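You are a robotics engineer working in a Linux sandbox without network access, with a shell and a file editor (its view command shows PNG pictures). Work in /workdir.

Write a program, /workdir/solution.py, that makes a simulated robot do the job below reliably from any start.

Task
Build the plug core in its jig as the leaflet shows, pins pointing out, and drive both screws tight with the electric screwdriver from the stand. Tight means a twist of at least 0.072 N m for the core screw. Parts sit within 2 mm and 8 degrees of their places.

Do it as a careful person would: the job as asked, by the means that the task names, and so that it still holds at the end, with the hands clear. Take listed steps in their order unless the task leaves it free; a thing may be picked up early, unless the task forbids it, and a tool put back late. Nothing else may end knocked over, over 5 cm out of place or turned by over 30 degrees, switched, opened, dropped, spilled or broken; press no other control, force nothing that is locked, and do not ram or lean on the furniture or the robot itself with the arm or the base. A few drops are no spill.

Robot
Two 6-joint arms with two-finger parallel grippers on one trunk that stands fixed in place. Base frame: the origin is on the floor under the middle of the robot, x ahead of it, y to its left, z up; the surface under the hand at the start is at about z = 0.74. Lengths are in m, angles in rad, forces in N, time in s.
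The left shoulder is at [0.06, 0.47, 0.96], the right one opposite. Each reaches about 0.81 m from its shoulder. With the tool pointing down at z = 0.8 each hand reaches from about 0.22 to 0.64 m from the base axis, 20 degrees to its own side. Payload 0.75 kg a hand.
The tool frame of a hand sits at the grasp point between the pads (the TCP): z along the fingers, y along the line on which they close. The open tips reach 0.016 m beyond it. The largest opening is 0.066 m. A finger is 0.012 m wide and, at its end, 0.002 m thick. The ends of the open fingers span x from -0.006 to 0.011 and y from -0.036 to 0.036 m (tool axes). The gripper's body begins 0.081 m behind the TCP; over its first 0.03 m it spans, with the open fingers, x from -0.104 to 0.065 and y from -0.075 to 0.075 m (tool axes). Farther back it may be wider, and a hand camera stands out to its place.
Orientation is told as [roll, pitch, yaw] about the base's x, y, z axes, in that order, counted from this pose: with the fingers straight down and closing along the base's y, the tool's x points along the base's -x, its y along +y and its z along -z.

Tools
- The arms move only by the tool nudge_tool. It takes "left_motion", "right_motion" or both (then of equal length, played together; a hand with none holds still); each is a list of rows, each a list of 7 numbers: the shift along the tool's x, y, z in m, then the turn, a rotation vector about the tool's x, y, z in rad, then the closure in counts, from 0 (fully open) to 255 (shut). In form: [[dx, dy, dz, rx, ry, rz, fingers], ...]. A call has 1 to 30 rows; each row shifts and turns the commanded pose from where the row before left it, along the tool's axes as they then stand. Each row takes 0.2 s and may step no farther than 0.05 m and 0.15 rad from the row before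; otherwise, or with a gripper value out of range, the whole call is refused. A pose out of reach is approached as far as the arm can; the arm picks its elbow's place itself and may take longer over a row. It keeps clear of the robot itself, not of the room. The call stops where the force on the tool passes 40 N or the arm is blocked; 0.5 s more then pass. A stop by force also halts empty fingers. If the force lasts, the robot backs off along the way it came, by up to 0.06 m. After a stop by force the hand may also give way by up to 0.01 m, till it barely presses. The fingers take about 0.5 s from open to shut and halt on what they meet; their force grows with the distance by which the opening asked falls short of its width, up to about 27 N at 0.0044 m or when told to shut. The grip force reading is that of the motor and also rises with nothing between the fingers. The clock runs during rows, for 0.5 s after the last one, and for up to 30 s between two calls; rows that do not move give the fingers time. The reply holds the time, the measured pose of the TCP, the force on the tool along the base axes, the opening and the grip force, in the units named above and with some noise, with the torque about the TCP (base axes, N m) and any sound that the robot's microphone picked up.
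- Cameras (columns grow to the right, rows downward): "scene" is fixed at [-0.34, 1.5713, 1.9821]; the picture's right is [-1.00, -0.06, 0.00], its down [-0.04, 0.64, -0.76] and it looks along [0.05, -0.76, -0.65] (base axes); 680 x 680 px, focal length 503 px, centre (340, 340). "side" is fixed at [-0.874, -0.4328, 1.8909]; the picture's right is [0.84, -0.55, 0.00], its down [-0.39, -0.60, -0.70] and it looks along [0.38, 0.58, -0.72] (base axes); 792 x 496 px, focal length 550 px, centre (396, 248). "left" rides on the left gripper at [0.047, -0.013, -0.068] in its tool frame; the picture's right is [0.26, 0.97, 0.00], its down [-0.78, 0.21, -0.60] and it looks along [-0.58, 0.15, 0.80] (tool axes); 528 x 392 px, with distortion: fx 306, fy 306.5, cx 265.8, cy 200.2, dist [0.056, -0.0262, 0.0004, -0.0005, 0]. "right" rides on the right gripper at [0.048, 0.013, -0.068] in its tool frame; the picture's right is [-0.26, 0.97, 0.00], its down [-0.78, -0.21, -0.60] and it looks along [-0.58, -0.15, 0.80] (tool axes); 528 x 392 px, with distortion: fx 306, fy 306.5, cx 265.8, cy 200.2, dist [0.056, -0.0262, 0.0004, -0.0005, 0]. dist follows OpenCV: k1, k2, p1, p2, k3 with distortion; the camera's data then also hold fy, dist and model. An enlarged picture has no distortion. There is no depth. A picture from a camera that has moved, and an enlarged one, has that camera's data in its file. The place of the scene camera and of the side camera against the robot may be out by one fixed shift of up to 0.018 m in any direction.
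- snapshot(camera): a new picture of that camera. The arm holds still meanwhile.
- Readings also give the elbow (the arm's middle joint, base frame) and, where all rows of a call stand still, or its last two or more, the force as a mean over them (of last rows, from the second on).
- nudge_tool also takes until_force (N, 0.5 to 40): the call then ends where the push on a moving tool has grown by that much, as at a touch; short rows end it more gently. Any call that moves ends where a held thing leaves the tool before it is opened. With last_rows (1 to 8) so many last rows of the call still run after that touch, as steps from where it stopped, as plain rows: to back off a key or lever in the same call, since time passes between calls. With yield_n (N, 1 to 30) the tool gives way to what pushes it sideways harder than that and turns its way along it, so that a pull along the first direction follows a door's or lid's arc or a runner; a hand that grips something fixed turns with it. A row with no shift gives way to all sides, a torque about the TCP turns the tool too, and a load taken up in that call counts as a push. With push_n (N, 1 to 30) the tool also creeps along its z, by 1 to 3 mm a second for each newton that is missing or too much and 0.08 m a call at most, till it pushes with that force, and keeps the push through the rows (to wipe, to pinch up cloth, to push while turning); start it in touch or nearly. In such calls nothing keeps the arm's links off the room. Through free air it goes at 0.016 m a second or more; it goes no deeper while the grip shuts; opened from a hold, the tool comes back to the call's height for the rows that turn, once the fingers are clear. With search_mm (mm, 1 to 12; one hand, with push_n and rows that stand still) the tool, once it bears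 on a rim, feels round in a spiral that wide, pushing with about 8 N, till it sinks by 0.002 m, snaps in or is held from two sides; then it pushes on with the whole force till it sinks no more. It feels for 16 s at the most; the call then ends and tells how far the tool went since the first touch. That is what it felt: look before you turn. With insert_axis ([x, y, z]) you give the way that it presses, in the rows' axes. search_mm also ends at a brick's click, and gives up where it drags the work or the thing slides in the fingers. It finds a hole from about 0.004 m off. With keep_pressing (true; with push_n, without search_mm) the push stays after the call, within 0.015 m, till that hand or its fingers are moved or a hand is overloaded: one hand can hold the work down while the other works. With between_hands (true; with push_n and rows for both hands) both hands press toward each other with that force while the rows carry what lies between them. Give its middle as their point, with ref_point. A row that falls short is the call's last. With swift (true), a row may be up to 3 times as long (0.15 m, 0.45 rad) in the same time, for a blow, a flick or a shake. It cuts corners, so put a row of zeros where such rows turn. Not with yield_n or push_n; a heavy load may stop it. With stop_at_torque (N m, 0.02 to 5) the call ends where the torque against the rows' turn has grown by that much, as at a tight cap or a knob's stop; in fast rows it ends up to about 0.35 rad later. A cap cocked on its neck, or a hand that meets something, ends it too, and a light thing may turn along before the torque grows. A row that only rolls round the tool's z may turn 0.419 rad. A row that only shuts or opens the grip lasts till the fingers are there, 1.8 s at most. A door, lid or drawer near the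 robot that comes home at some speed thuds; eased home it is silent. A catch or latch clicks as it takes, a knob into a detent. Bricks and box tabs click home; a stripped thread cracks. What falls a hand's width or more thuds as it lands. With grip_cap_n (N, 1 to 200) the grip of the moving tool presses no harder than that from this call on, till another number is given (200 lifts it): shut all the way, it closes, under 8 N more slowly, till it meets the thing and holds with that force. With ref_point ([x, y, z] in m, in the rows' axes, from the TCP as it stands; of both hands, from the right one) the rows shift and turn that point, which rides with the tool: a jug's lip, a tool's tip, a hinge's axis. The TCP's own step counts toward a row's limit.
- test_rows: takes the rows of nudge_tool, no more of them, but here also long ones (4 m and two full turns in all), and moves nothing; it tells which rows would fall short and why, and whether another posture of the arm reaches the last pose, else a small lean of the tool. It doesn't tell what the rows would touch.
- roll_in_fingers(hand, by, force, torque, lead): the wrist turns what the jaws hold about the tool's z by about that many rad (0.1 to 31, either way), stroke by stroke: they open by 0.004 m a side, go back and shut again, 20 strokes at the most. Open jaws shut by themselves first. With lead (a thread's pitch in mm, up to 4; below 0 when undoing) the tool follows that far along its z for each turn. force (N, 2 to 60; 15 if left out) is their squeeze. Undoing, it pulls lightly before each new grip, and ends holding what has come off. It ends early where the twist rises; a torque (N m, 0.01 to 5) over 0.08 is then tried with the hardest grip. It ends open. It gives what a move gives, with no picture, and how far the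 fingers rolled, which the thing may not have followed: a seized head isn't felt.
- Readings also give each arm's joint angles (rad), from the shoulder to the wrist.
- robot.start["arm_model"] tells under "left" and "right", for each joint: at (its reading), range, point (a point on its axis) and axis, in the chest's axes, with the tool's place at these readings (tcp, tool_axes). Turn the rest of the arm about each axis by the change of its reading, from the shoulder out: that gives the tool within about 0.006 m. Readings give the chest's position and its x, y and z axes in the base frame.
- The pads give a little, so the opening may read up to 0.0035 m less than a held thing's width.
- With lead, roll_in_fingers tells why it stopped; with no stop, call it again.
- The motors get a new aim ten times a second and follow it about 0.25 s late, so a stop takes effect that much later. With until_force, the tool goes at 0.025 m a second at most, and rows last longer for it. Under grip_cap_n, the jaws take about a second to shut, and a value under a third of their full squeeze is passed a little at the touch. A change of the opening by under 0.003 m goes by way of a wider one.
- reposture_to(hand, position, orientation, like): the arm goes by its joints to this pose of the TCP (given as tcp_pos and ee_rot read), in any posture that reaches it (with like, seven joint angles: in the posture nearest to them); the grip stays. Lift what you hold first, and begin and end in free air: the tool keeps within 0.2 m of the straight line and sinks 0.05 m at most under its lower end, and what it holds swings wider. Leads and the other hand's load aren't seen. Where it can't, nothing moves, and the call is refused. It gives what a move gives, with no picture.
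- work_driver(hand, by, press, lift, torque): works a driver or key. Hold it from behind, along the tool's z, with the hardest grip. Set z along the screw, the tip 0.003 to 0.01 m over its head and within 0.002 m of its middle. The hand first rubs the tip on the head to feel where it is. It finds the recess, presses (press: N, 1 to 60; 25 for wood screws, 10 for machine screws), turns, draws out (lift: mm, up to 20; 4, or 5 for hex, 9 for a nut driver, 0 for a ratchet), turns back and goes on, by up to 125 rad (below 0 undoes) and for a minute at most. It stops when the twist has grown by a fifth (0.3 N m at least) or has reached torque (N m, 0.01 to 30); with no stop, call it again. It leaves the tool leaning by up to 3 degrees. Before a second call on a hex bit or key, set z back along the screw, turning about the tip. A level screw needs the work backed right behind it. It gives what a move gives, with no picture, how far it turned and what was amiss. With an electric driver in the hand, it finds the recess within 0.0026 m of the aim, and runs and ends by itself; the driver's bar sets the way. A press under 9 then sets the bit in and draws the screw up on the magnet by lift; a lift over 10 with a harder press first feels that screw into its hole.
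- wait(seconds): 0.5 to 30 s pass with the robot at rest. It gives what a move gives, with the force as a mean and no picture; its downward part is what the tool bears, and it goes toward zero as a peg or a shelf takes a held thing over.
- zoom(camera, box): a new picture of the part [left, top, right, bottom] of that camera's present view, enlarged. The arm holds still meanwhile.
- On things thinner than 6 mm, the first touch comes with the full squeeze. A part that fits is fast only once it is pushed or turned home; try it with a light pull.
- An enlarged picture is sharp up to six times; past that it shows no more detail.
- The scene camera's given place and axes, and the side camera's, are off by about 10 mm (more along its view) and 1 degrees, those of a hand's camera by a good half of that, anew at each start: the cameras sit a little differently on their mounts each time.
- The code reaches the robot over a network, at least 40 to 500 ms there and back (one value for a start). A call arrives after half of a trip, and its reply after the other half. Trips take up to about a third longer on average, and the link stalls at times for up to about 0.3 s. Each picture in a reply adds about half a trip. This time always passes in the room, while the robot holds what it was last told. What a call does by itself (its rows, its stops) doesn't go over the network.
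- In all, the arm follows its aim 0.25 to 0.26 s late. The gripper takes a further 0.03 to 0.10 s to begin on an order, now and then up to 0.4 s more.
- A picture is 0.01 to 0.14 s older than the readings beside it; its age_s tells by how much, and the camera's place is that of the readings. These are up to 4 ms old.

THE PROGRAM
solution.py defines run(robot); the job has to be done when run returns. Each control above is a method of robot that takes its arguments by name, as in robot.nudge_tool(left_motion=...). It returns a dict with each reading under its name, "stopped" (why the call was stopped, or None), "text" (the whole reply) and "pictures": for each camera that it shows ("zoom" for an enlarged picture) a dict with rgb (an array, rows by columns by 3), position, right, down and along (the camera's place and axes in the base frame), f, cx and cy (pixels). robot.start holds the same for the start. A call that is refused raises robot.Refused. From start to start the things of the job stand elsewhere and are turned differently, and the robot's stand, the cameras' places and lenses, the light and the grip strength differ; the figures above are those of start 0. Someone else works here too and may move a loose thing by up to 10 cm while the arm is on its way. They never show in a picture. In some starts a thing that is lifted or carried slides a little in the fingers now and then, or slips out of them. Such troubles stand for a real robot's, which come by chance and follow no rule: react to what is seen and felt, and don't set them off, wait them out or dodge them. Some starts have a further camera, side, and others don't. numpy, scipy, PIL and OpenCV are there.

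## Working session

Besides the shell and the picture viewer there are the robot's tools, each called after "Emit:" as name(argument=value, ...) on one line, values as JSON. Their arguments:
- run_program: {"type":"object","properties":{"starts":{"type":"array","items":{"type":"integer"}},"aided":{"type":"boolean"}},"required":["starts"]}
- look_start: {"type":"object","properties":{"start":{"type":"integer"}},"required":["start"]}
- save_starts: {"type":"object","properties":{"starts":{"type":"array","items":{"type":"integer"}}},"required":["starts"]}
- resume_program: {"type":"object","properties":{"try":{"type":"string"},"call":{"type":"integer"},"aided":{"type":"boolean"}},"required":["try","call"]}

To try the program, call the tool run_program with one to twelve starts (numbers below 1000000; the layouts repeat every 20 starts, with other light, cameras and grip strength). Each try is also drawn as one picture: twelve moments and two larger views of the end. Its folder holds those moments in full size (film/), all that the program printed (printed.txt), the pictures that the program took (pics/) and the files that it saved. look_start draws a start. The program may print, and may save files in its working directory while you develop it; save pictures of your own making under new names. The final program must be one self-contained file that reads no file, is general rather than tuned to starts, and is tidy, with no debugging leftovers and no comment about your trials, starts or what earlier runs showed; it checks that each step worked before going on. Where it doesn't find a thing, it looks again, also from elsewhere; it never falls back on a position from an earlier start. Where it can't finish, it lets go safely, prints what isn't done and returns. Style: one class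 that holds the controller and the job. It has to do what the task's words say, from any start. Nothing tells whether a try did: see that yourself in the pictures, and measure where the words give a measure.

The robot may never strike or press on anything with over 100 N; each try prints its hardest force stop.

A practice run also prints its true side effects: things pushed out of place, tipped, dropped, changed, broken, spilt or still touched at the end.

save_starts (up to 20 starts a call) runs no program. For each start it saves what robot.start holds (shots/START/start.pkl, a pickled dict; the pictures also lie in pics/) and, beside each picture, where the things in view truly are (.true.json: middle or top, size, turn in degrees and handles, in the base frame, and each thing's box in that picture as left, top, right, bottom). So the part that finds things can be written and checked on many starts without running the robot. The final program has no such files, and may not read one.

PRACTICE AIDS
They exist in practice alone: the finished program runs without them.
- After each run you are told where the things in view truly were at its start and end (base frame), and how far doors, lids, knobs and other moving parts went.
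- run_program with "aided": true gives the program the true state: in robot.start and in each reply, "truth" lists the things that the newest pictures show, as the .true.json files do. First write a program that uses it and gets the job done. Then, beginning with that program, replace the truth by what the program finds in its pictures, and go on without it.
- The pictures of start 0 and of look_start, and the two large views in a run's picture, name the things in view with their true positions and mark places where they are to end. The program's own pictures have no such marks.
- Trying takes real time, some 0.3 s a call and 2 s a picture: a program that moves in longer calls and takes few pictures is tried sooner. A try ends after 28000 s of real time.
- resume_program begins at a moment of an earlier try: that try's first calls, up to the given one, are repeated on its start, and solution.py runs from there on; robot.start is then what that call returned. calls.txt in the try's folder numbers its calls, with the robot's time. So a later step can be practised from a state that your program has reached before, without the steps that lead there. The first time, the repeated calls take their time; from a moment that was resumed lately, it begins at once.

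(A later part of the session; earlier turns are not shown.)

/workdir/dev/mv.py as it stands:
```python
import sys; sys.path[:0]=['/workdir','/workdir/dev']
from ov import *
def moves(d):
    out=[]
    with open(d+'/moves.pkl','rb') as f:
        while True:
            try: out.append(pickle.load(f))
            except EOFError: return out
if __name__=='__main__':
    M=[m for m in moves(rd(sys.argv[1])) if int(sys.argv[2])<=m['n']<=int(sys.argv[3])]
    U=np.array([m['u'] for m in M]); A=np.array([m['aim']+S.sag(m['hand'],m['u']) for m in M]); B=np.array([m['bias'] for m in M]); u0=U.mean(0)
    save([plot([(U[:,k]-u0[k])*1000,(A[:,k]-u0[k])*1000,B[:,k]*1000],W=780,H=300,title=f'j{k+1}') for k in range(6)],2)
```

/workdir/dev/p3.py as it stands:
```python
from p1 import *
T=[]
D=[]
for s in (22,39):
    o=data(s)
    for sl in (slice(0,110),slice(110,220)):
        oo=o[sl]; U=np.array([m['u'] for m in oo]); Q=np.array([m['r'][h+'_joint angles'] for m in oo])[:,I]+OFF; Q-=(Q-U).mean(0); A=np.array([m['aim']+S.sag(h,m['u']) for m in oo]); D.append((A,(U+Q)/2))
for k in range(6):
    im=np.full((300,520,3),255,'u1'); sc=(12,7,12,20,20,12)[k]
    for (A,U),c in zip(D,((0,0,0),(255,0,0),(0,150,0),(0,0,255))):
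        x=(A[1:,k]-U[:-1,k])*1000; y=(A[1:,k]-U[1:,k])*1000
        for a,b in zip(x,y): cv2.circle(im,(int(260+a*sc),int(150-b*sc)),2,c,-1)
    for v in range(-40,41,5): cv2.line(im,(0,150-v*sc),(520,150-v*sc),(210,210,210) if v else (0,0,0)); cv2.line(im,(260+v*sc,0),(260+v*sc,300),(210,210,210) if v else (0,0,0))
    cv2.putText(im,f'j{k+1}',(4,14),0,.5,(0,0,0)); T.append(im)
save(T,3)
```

```bash
cd /workdir && cat src/g_drive.py; cat dev/harness.py dev/full.py; cat mk lg dev/ed.py
```

```text
    # ------------------------------------------------------------ the screwdriver

    def head_of(self, name):
        return apply(self.pose_of(name), SCREW_LENGTH * MM * UP)

    def take_driver(self):
        """Draws the driver out of its stand, held from the side so that the camera looks down its shaft."""
        goals = [frame(about_z(angle * DEG), self.head_of("first screw")) for angle in range(0, 360, 10)]
        cost, hand, number, goal = self.plan_move("driver", goals)
        if not np.isfinite(cost):
            raise RuntimeError("no hand can bring the driver to the screws")
        grip, width = (GRIPS["driver"][key][number] for key in ("pose", "width"))
        self.driver_attitude = goals[goal][:3, :3]
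        self.set_fingers(hand, OPEN)
        self.travel(hand, self.pose_of("driver") @ grip @ at(0, 0, -50))
        for tolerance in (2 * MM, 1 * MM):
            if "driver" not in self.look_at(hand, "stand", 0.11):
                raise InterruptedError("the driver cannot be made out in its stand")
            self.approach(hand, self.pose_of("driver") @ grip, tolerance=tolerance, tries=4, stride=15 * MM)
        self.pinch(hand, "driver", width)
        self.load[hand] = DRIVER_WEIGHT
        self.approach(hand, raised(self.tool(hand), 0.08), self.local["driver"][:3, 3], 3 * MM, 2)

    def bit_at(self, point, attitude):
        return frame(attitude, point) @ inverse(self.local["driver"])

    def see_bit(self, hand, target):
        """Measures how the driver sits in the fingers and where the target is under its bit."""
        picture = self.picture(hand, apply(self.pose_of("driver"), 0.06 * UP), 0.05)
        for held in (HELD, LOOSE):
            if {"driver", target} <= self.study(hand, picture, {**self.doubts_about(hand, target), "driver": held}):
                return
        raise InterruptedError(f"the driver cannot be made out over the {target}")

    def drive(self, name):
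        """Sets the bit into the screw's head and presses, which starts the motor, till the screw is down."""
        if self.base["driver"] not in HANDS:
            self.take_driver()
        hand = self.base["driver"]

        def goal(height):
            return self.bit_at(self.head_of(name) + height * MM * UP, self.driver_attitude)

        def bit():
            return self.local["driver"][:3, 3]

        def offset():
            return (self.pose_of("driver")[:3, 3] - self.head_of(name)) / MM

        def press(force, level, rows):
            self.load[hand] = DRIVER_WEIGHT - force
            self.steer(hand, [self.joints_for(hand, goal(level))] * rows, False)

        def felt():
            return self.reading.get(hand + "_mean force", self.reading[hand + "_contact_force"])[2] + DRIVER_WEIGHT

        def check_bit():
            self.see_bit(hand, "cover")
            self.probe("check")
            if length(offset()[:2]) > 3:
                raise InterruptedError(f"the bit is not in the head of the {name}")

        self.travel(hand, goal(20))
        for level in (5, 2):
            self.see_bit(hand, "cover")
            self.approach(hand, goal(level), bit(), level * 0.35 * MM)
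        self.load[hand] = 0
        self.stir(hand, [goal(-3)] * 8, [MM] * 7 + [0], bit())
        check_bit()
        start = offset()[2]
        press(DRIVING_PRESS / 3, start - 3, 1)
        self.note_seated(name, "cover", SEATS[name][1] @ at(0, 0, -SCREW_TRAVEL))
        press(DRIVING_PRESS - 3, start - 5, 15)
        press(DRIVING_PRESS - 3 + np.clip(DRIVING_PRESS - felt(), 0, 8), start - 5, 6)
        firm = felt() > DRIVING_PRESS - 4
        log("FELT", felt())
        press(0, offset()[2] - 1, 1)
        check_bit()
        self.steer(hand, [self.joints_for(hand, raised(self.tool(hand), 30 * MM))], False)
        self.see_bit(hand, "cover")
        self.probe("up")
        if not firm or self.local[name][2, 3] - self.socket[name][2, 3] > SCREW_TRAVEL * MM * 0.6:
            raise InterruptedError(f"the {name} has not come tight")

    def return_driver(self):
        hand = self.base["driver"]

        def goal(height):
            return raised(self.pose_of("stand"), height * MM) @ inverse(self.local["driver"])

        self.travel(hand, goal(STAND_TOP + 20))
        for level in (8, 4):
            self.see_bit(hand, "stand")
            self.approach(hand, goal(STAND_TOP + level), self.local["driver"][:3, 3], level * 0.25 * MM, 4)
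        self.stir(hand, [goal(STAND_TOP - depth) for depth in range(0, 15, 2)], np.zeros(8))
        if self.pose_of("driver")[2, 3] > TABLE + (STAND_TOP - 7) * MM:
            raise InterruptedError("the bit missed the hole of the stand")
        self.approach(hand, goal(10), self.local["driver"][:3, 3], 3 * MM, 1)
        self.approach(hand, goal(5.5), tolerance=1 * MM, tries=3, stride=2.5 * MM)
        self.load[hand] = 0
        for opening in (self.opening(hand) + 3, OPEN):
            self.set_fingers(hand, opening)
        self.note_seated("driver", "stand", DRIVER_SOCKET)
        self.approach(hand, self.tool(hand) @ at(0, 0, -55), tolerance=5 * MM, tries=1, stride=15 * MM)
        if "driver" not in self.look_at(hand, "stand", 0.11):
            raise RuntimeError("the driver does not stand in its stand")

    # ------------------------------------------------------------ the job as a whole

    def get_clear(self):
        """After a mishap: lifts the hands off the work, and lays down or gives up what they hold."""
        for hand in set(HANDS) - self.parked:
            held = next((name for name, base in self.base.items() if base == hand), None)
            if held and self.opening(hand) < 1:
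                self.forget(held)
                held = None
            self.load[hand] = DRIVER_WEIGHT * (held == "driver")
            if apply(self.tool(hand), TIP)[2] < TABLE + 0.06 or held:
                self.rise(hand, 7 * MM, HOVER)
            if held and held != "driver":
                self.lay_aside(held, hand)
            if held != "driver":
                self.set_fingers(hand, OPEN)

    def lay_aside(self, name, hand):
        """Sets the held part on a free spot of the table in whichever attitude the hand manages best."""
        maps = self.obstacles()
        poses = np.array([frame(about_z(yaw * DEG), spot) @ rest for spot in self.free_spots(name)
                          for rest in resting_poses(kind_of(name)) for yaw in range(0, 360, 15)])
        tools = poses @ inverse(self.local[name])
        costs = np.minimum(strain(self.joints_for(hand, tools)), 99) - 2 * poses[:, 2, 2]
        costs -= 3000 * np.minimum(self.clearance(hand, tools, self.opening(hand) + 10, maps), 0)
        self.set_down(name, hand, poses[costs.argmin()])

    def persist(self, step, *arguments):
        """Does a step, and after a mishap gets clear and does it again."""
        for attempt in range(8):
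            try:
                if attempt:
                    self.get_clear()
                return step(*arguments)
            except InterruptedError as mishap:
                print("Trying again:", mishap)
        raise RuntimeError("too many mishaps in one step")

    def work(self):
        self.persist(self.survey)
        for name in FIXTURES:
            self.persist(self.find, name)
        self.persist(self.look_into_holder)
        for name in SEATS:
            self.persist(self.fit, name)
            self.done.append(name)
        for name in SCREWS:
            self.persist(self.drive, name)
        self.persist(self.return_driver)
        for hand in set(HANDS) - self.parked:
            self.park(hand)
# ---- development harness (not part of the final program)
import pickle, time, os, traceback
np.set_printoptions(precision=2,suppress=True,linewidth=200)
LOG=[None]; LAST=[None]; NCALL=[0]; JOB=[None]
def log(*a):
    if LOG[0] is None: LOG[0]=open('log.txt','w')
    print(f'[{NCALL[0]}]',*a,file=LOG[0],flush=True)
def ps(T): return '(%.1f %.1f %.1f | %.1f %.1f %.1f)'%(*(T[:3,3]*1000),*Rotation.from_matrix(T[:3,:3]).as_euler('xyz',degrees=True))
def ss(v): return '(%.1f %.1f %.1f | %.1f %.1f %.1f)'%tuple(v/spread(1,1,1,1,1,1))
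class Counted:
    def __init__(s,r): s.r=r; s.start=r.start; s.Refused=r.Refused; s.moves=[]
    def __getattr__(s,n):
        def f(**k):
            out=getattr(s.r,n)(**k); NCALL[0]+=1
            if out.get('stopped'): log('STOPPED',out['stopped'])
            t=out['text']
            for key in ('heard','sound','microphone'):
                if key in t.lower(): i=t.lower().find(key); log('SOUND',t[max(0,i-30):i+120].replace('\n',' ')); break
            if out.get('truth'):
                for q in out['truth']: TRUTH[q['name']]=q
                TRUTH['all']=out['truth']
            return out
        return f
TRUTH={}
_track=track
def track(picture,bodies,groups):
    out=_track(picture,bodies,groups); TRACKS.append((picture,bodies,groups,out)); return out
TRACKS=[]
def dump(tag):
    if not TRACKS: return ''
    picture,bodies,groups,out=max(TRACKS,key=lambda t:evidence(t[3][0])); TRACKS.clear()
    key=lambda m: next((k for k,v in SHAPES.items() if v is m),None) or float(np.min(abs(m['points'][:,1]))*2000-.4)
    strip=lambda B:[{**{k:v for k,v in b.items() if k!='edges'},'model':key(b['model'])} for b in B]
    with open('fits.pkl','ab') as f: pickle.dump(dict(n=NCALL[0],tag=tag,png=cv2.imencode('.jpg',picture['rgb'].astype('u1'),[1,97,cv2.IMWRITE_JPEG_SAMPLING_FACTOR,cv2.IMWRITE_JPEG_SAMPLING_FACTOR_444])[1],f=picture['f'],centre=picture['centre'],bodies=strip(bodies),groups=groups,out=strip(out[0])),f)
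    return ' '.join('%s %.2f/%d %s'%(b['name'],b['match'],b['shown'],ss(out[1][b['name']]['step'])) for b in out[0] if b['fitted'] and b['shown']>0)
class Dev(PlugCoreJob):
    def study(s,hand,picture,doubts,*a,**k):
        TRACKS.clear(); r=super().study(hand,picture,doubts,*a,**k); log('  study',hand[0],dump('study')); return r
    def recognise(s,hand,wide,votes,point,name):
        TRACKS.clear(); t=time.process_time(); r=super().recognise(hand,wide,votes,point,name); log('  recognise',hand[0],name,point[:2]*1000,r,dump('recognise'),'%.1fs'%(time.process_time()-t)); return r
    def find_mount(s,hand):
        TRACKS.clear(); r=super().find_mount(hand); log('mount',hand,[('%.2f'%t[3][0][0]['match'],ss(t[3][1]['fingers']['step'])) for t in TRACKS]); dump('mount'); return r
    def send(s,hand,aims,**k):
        r=super().send(hand,aims,**k)
        with open('moves.pkl','ab') as f: pickle.dump(dict(n=NCALL[0],hand=hand,rows=len(aims),aim=s.aim[hand],u=s.joints[hand],tool=s.tool(hand),bias=s.bias[hand],F=s.reading[hand+'_contact_force'],M=s.reading[hand+'_ft_torque'],w=s.opening(hand),t=s.reading['time_s'],held=[n for n,b in s.base.items() if b==hand]),f)
        return r
    def approach(s,hand,goal,point=TIP,*a,**k):
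        n=NCALL[0]; r=super().approach(hand,goal,point,*a,**k); log('  approach',NCALL[0]-n,ss(gap_between(s.tool(hand),goal,point))); return r
    def travel(s,hand,goal):
        r=super().travel(hand,goal); log(' travel',hand[0],s.joints[hand],ss(gap_between(s.tool(hand),goal,TIP))); return r
    def stir(s,hand,poses,radii,point=TIP):
        super().stir(hand,poses,radii,point)
        for n,b in s.base.items():
            if b==hand and n in SEATS and SEATS[n][0] in s.base: log('    stir',ss(min((step_between(s.pose_of(SEATS[n][0])@q,s.pose_of(n)) for q in s.seats_of(n)),key=lambda v:abs(v[5]))),s.reading[hand+'_contact_force'])
    def plan_move(s,name,goals):
        t=time.process_time(); r=super().plan_move(name,goals); G=GRIPS[kind_of(name)]; log('PLAN',name,'%.1f'%r[0],r[1],ps(G['pose'][r[2]]),G['width'][r[2]],r[3],'%.1fs'%(time.process_time()-t)); return r
    def plan_stopover(s,name,goals):
        t=time.process_time(); r=super().plan_stopover(name,goals); G=GRIPS[kind_of(name)]; log('PLAN STOPOVER',name,r[0],ps(G['pose'][r[1]]),G['width'][r[1]],ps(r[2]),'%.1fs'%(time.process_time()-t)); return r
    def pinch(s,hand,name,width):
        try: super().pinch(hand,name,width)
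        finally: log('  pinch',name,width,'%.1f'%s.opening(hand))
    def sits_right(s,hand,name):
        r=super().sits_right(hand,name); log(' SITS',name,r,ss(step_between(s.socket[name],s.local[name]))); return r
    def probe(s,tag):
        hand=s.base['driver']; p=s.picture(hand,apply(s.pose_of('driver'),(0,0,.003)),.012)
        B,G=s.scene(hand,{'driver':HELD}); TRACKS.clear(); TRACKS.append((p,B,G,(B,G))); dump(tag)
        log('S',tag,min(((s.pose_of('driver')[:3,3]-s.head_of(n))*1000 for n in SCREWS),key=length),s.reading[hand+'_contact_force'],[(q.get('pivot') or q['centre'],q.get('tilt'),q.get('yaw',q.get('now'))) for q in TRUTH.get('all',[]) if q['name'].endswith(('screw','shaft','driver'))])
    def persist(s,step,*a):
        def wrapped_step(*a):
            try: return step(*a)
            except InterruptedError as e: log('MISHAP',e); s.checkpoint('mishap'); raise
        log('STEP',step.__name__,*a); r=super().persist(wrapped_step,*a); s.checkpoint(step.__name__); return r
    def checkpoint(s,tag):
        if tag in('fit','mishap','failed'): log('TRUTH',[(q['name'][-7:],*[round(v*1000) for v in q['centre']],q.get('yaw'),q.get('tilt')) for q in TRUTH.get('all',[]) if abs(q['centre'][1])<.46 and not q['name'].endswith(('leaflet','shaft',': o'))])
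        log('CHECKPOINT',tag,'t=%.0f'%s.reading['time_s']); d={k:v for k,v in s.__dict__.items() if k not in('robot','overviews')}; d['reading']={k:v for k,v in s.reading.items() if k!='pictures'}
        d['lens']={h:dict(s.robot.start['pictures'][h],rgb=np.zeros((392,528,0))) for h in HANDS}
        pickle.dump(d,open(f'state{NCALL[0]}.pkl','wb'))
    @classmethod
    def resume(cls,robot,run,n):
        s=cls.__new__(cls); d=pickle.load(open(f'/workdir/runs/{run}/state{n}.pkl','rb')); s.robot=Counted(robot); s.robot.start=dict(robot.start,pictures=d.pop('lens')); s.__dict__.update(d); s.overviews=[]; NCALL[0]=n; s.done=[k for k in SEATS if s.base.get(k)==SEATS[k][0]]; return s
    def report(s):
        for n in s.base: log('MAP',n,s.base[n],ps(s.pose_of(n)))
        for h in HANDS: log('ERR',h,s.estimate[s.slots[h]][:8]/DEG,ss(s.estimate[s.slots[h]][8:14]),'bias',s.bias[h]*1000)
def run(robot):
    j=Dev(Counted(robot))
    try: j.work(); log('FINISHED')
    except Exception: log('FAILED',traceback.format_exc()); print(traceback.format_exc()[-300:]); j.checkpoint('failed')
    j.report()
#!/bin/bash
cd /workdir; if [ -n "$1" ]; then cat src/[a-y]_*.py dev/harness.py dev/$1.py > solution.py; else cat src/*.py > solution.py; fi; python -c "import solution"
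#!/bin/bash
# lg RUN_START from to [width] [exclude]
d=$(ls -d /workdir/runs/$(printf %03d ${1%_*})_start${1#*_}); awk -F'[][]' -v a=$2 -v b=$3 '$2>=a && $2<=b' $d/log.txt | grep -v -E "${5:-CHECKPOINT|MAP|TRUTH}" | sed -E 's/ -?0\.0 \| -?0\.0 -?0\.0 /|/g; s/first /1/g; s/second /2/g; s/ \| /|/g; s/\] +/]/' | cut -c1-${4:-170}
def sub(f,a,b):
    f='/workdir/'+f; s=open(f).read(); assert s.count(a)==1,(f,s.count(a),a); open(f,'w').write(s.replace(a,b,1))
def span(f,a,b,new):
    f='/workdir/'+f; s=open(f).read(); assert s.count(a)==1,(f,s.count(a),a); i=s.index(a); k=s.index(b,i+1) if b else len(s); open(f,'w').write(s[:i]+new+s[k:])
A,B,C,D,E,F,G,H='src/a_geom.py src/b_shapes.py src/c_vision.py src/d_arm.py src/e_job.py src/f_handle.py src/g_drive.py dev/harness.py'.split()
```

View /workdir/start0/pics/000_right.png

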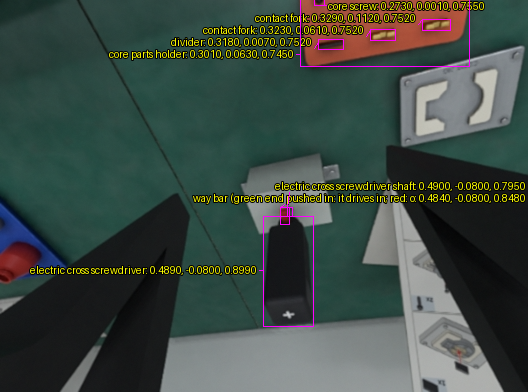

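```bash
cd /workdir && cat dev/lay.py dev/st.py dev/ov.py; ls runs | tail -12; cat dev/p4.py | head -60
```

```text
import sys,json,glob,pickle; sys.path[:0]=['/workdir','/workdir/dev']
from solution import *
class Fake:
    def __init__(s,k): s.start=pickle.load(open(f'/workdir/shots/{k}/start.pkl','rb'))
def layout(k):
    T={}
    for f in glob.glob(f'/workdir/shots/{k}/pics/*true.json'):
        d=json.load(open(f))
        for q in (d if isinstance(d,list) else d.get('things',d)): T[q['name']]=q
    j=PlugCoreJob(Fake(k))
    def put(n,t,z,off=(0,0)):
        if t in T:
            q=T[t]; j.note_standing(n,frame(about_z(q['yaw']*DEG),(*q['centre'][:2],z))@at(*off,0))
    put('holder','core parts holder',TABLE); put('tray','shell tray',TABLE); put('stand','electric cross screwdriver',TABLE); put('leaflet','core leaflet',TABLE,(0,-96))
    put('shell','core shell',.744,(-5,0)); put('cover','core cover',.744,(-4,0)); put('cutout','thermal cutout',TABLE)
    j.note_standing('jig',frame(about_z(-np.pi/2),j.pose_of('stand')[:3,3]+(-.068,.22,0))); j.base['driver'],j.local['driver']='stand',at(0,0,6)
    for n,(x,y) in POCKETS.items():
        if n not in j.base: j.base[n],j.local[n]='holder',at(x,y,4)
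    return j,T
if __name__=='__main__':
  for k in range(20):
    j,T=layout(k); s=''
    xy=lambda n:'%s(%d,%d,%d)'%(n[:3],*(j.pose_of(n)[:2,3]*1000),yaw_of(j.pose_of(n))/DEG) if n in j.base else n+'?'
    s=' '.join(map(xy,('holder','tray','jig','cutout','leaflet')))+' |'
    for n in SEATS:
        if n not in j.base: s+=' ?'; j.base[n],j.local[n]=SEATS[n]; continue
        c,h,g,_=j.plan_move(n,[j.pose_of(SEATS[n][0])@q for q in j.seats_of(n)]); s+=' %s%.1f'%(h[0],c); j.base[n],j.local[n]=SEATS[n]
    c,h,g,_=j.plan_move('driver',[j.pose_of('first screw')@at(0,0,21)@frame(about_z(a*DEG)) for a in range(0,360,10)])
    print(k,s,'drv %s%.1f'%(h[0],c),g)
import sys; sys.path[:0]=['/workdir/dev']
from mv import *
def state(r,n):
    j=S.PlugCoreJob.__new__(S.PlugCoreJob); j.__dict__.update(pickle.load(open(rd(r)+f'/state{n}.pkl','rb'))); return j
def flat(e,T,xr,yr,s,tick=10):
    p=pic(e); X,Y=np.meshgrid(np.arange(xr[0],xr[1],1/s),np.arange(yr[1],yr[0],-1/s))
    im=cv2.remap(p['rgb'].astype('u1'),S.project(p,S.apply(T,np.stack([X,Y,0*X],-1)/1000)).astype('f'),None,cv2.INTER_CUBIC)
    for x in range(-200,201,tick):
        for y in range(-200,201,tick): cv2.circle(im,(int(round((x-xr[0])*s)),int(round((yr[1]-y)*s))),2 if x==0==y else 1,(0,255,255),-1)
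    return im
def body(e,n): return [b for b in e['out'] if b['name']==n][0]
# overlay viewer: python dev/ov.py RUN [call numbers...]
import sys; sys.path[:0]=['/workdir','/workdir/dev']
from util import *
import solution as S
def fits(d):
    out=[]
    with open(d+'/fits.pkl','rb') as f:
        while True:
            try: out.append(pickle.load(f))
            except EOFError: return out
def unstrip(B): return [dict(b,model=S.SHAPES[b['model']] if isinstance(b['model'],str) else S.fingers_shape(b['model'])) for b in B]
def pic(e): return dict(rgb=cv2.imdecode(e['png'],1).astype('f'),f=e['f'],centre=e['centre'])
def draw(p,B,label='',z=1):
    im=cv2.resize(p['rgb'].astype('u1'),None,fx=z,fy=z,interpolation=cv2.INTER_CUBIC); dr=S.render(p,B,S.GREEN)
    for b in B:
        ed=S.visible_edges(p,b,dr,5.0)
        for q,t in zip(ed['pixel'],ed['trust']):
            x,y=np.rint((q+.5)*z-.5).astype(int); im[y:y+1+(z>1),x:x+1+(z>1)]=(255,0,255) if b.get('fitted') else (0,255,255)
    cv2.putText(im,label,(4,14),0,0.45,(255,255,0)); return im
def rd(r): return glob.glob(f'/workdir/runs/{int(r.split("_")[0]):03d}_start{r.split("_")[1] if "_" in r else "*"}')[0]
if __name__=='__main__':
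    F=fits(rd(sys.argv[1])); ns=[int(a) for a in sys.argv[2:]]
    T=[draw(pic(e),unstrip(e['out']),f"{e['n']} "+' '.join('%s %.2f'%(b['name'][-6:],b['match']) for b in e['out'] if b['fitted'] and b['shown']>0),2 if len(ns)<3 else 1) for e in F if e['n'] in ns]
    save(T,min(3,len(T)) if len(T)!=4 else 2)
025_start3
026_start3
027_start20
027_start21
027_start22
027_start24
027_start25
027_start26
028_start22
028_start26
029_start22
029_start39
from p3 import *
T=[]
for k in (4,3):
  X=[];Y=[]
  for A,U in D:
    L=(A-U)*1000; dA=np.diff(A,axis=0)*1000; dU=np.diff(U,axis=0)*1000
    if k==4: T.append(plot([L[:,4],L[:,2],L[:,1]],W=780,H=300,lim=(-25,25)))
    X.append(np.c_[dA,np.delete(dU,k,1)]); Y.append(dU[:,k])
  X=np.vstack(X);Y=np.concatenate(Y); w=np.linalg.lstsq(X,Y,rcond=None)[0]; print(k,w,Y.std(),(Y-X@w).std())
  z=np.abs(X[:,:6]).sum(1)<1.5; print('still rows',Y[z].std(),np.percentile(abs(Y[z]),[50,75,90,97]))
save(T,2)
```

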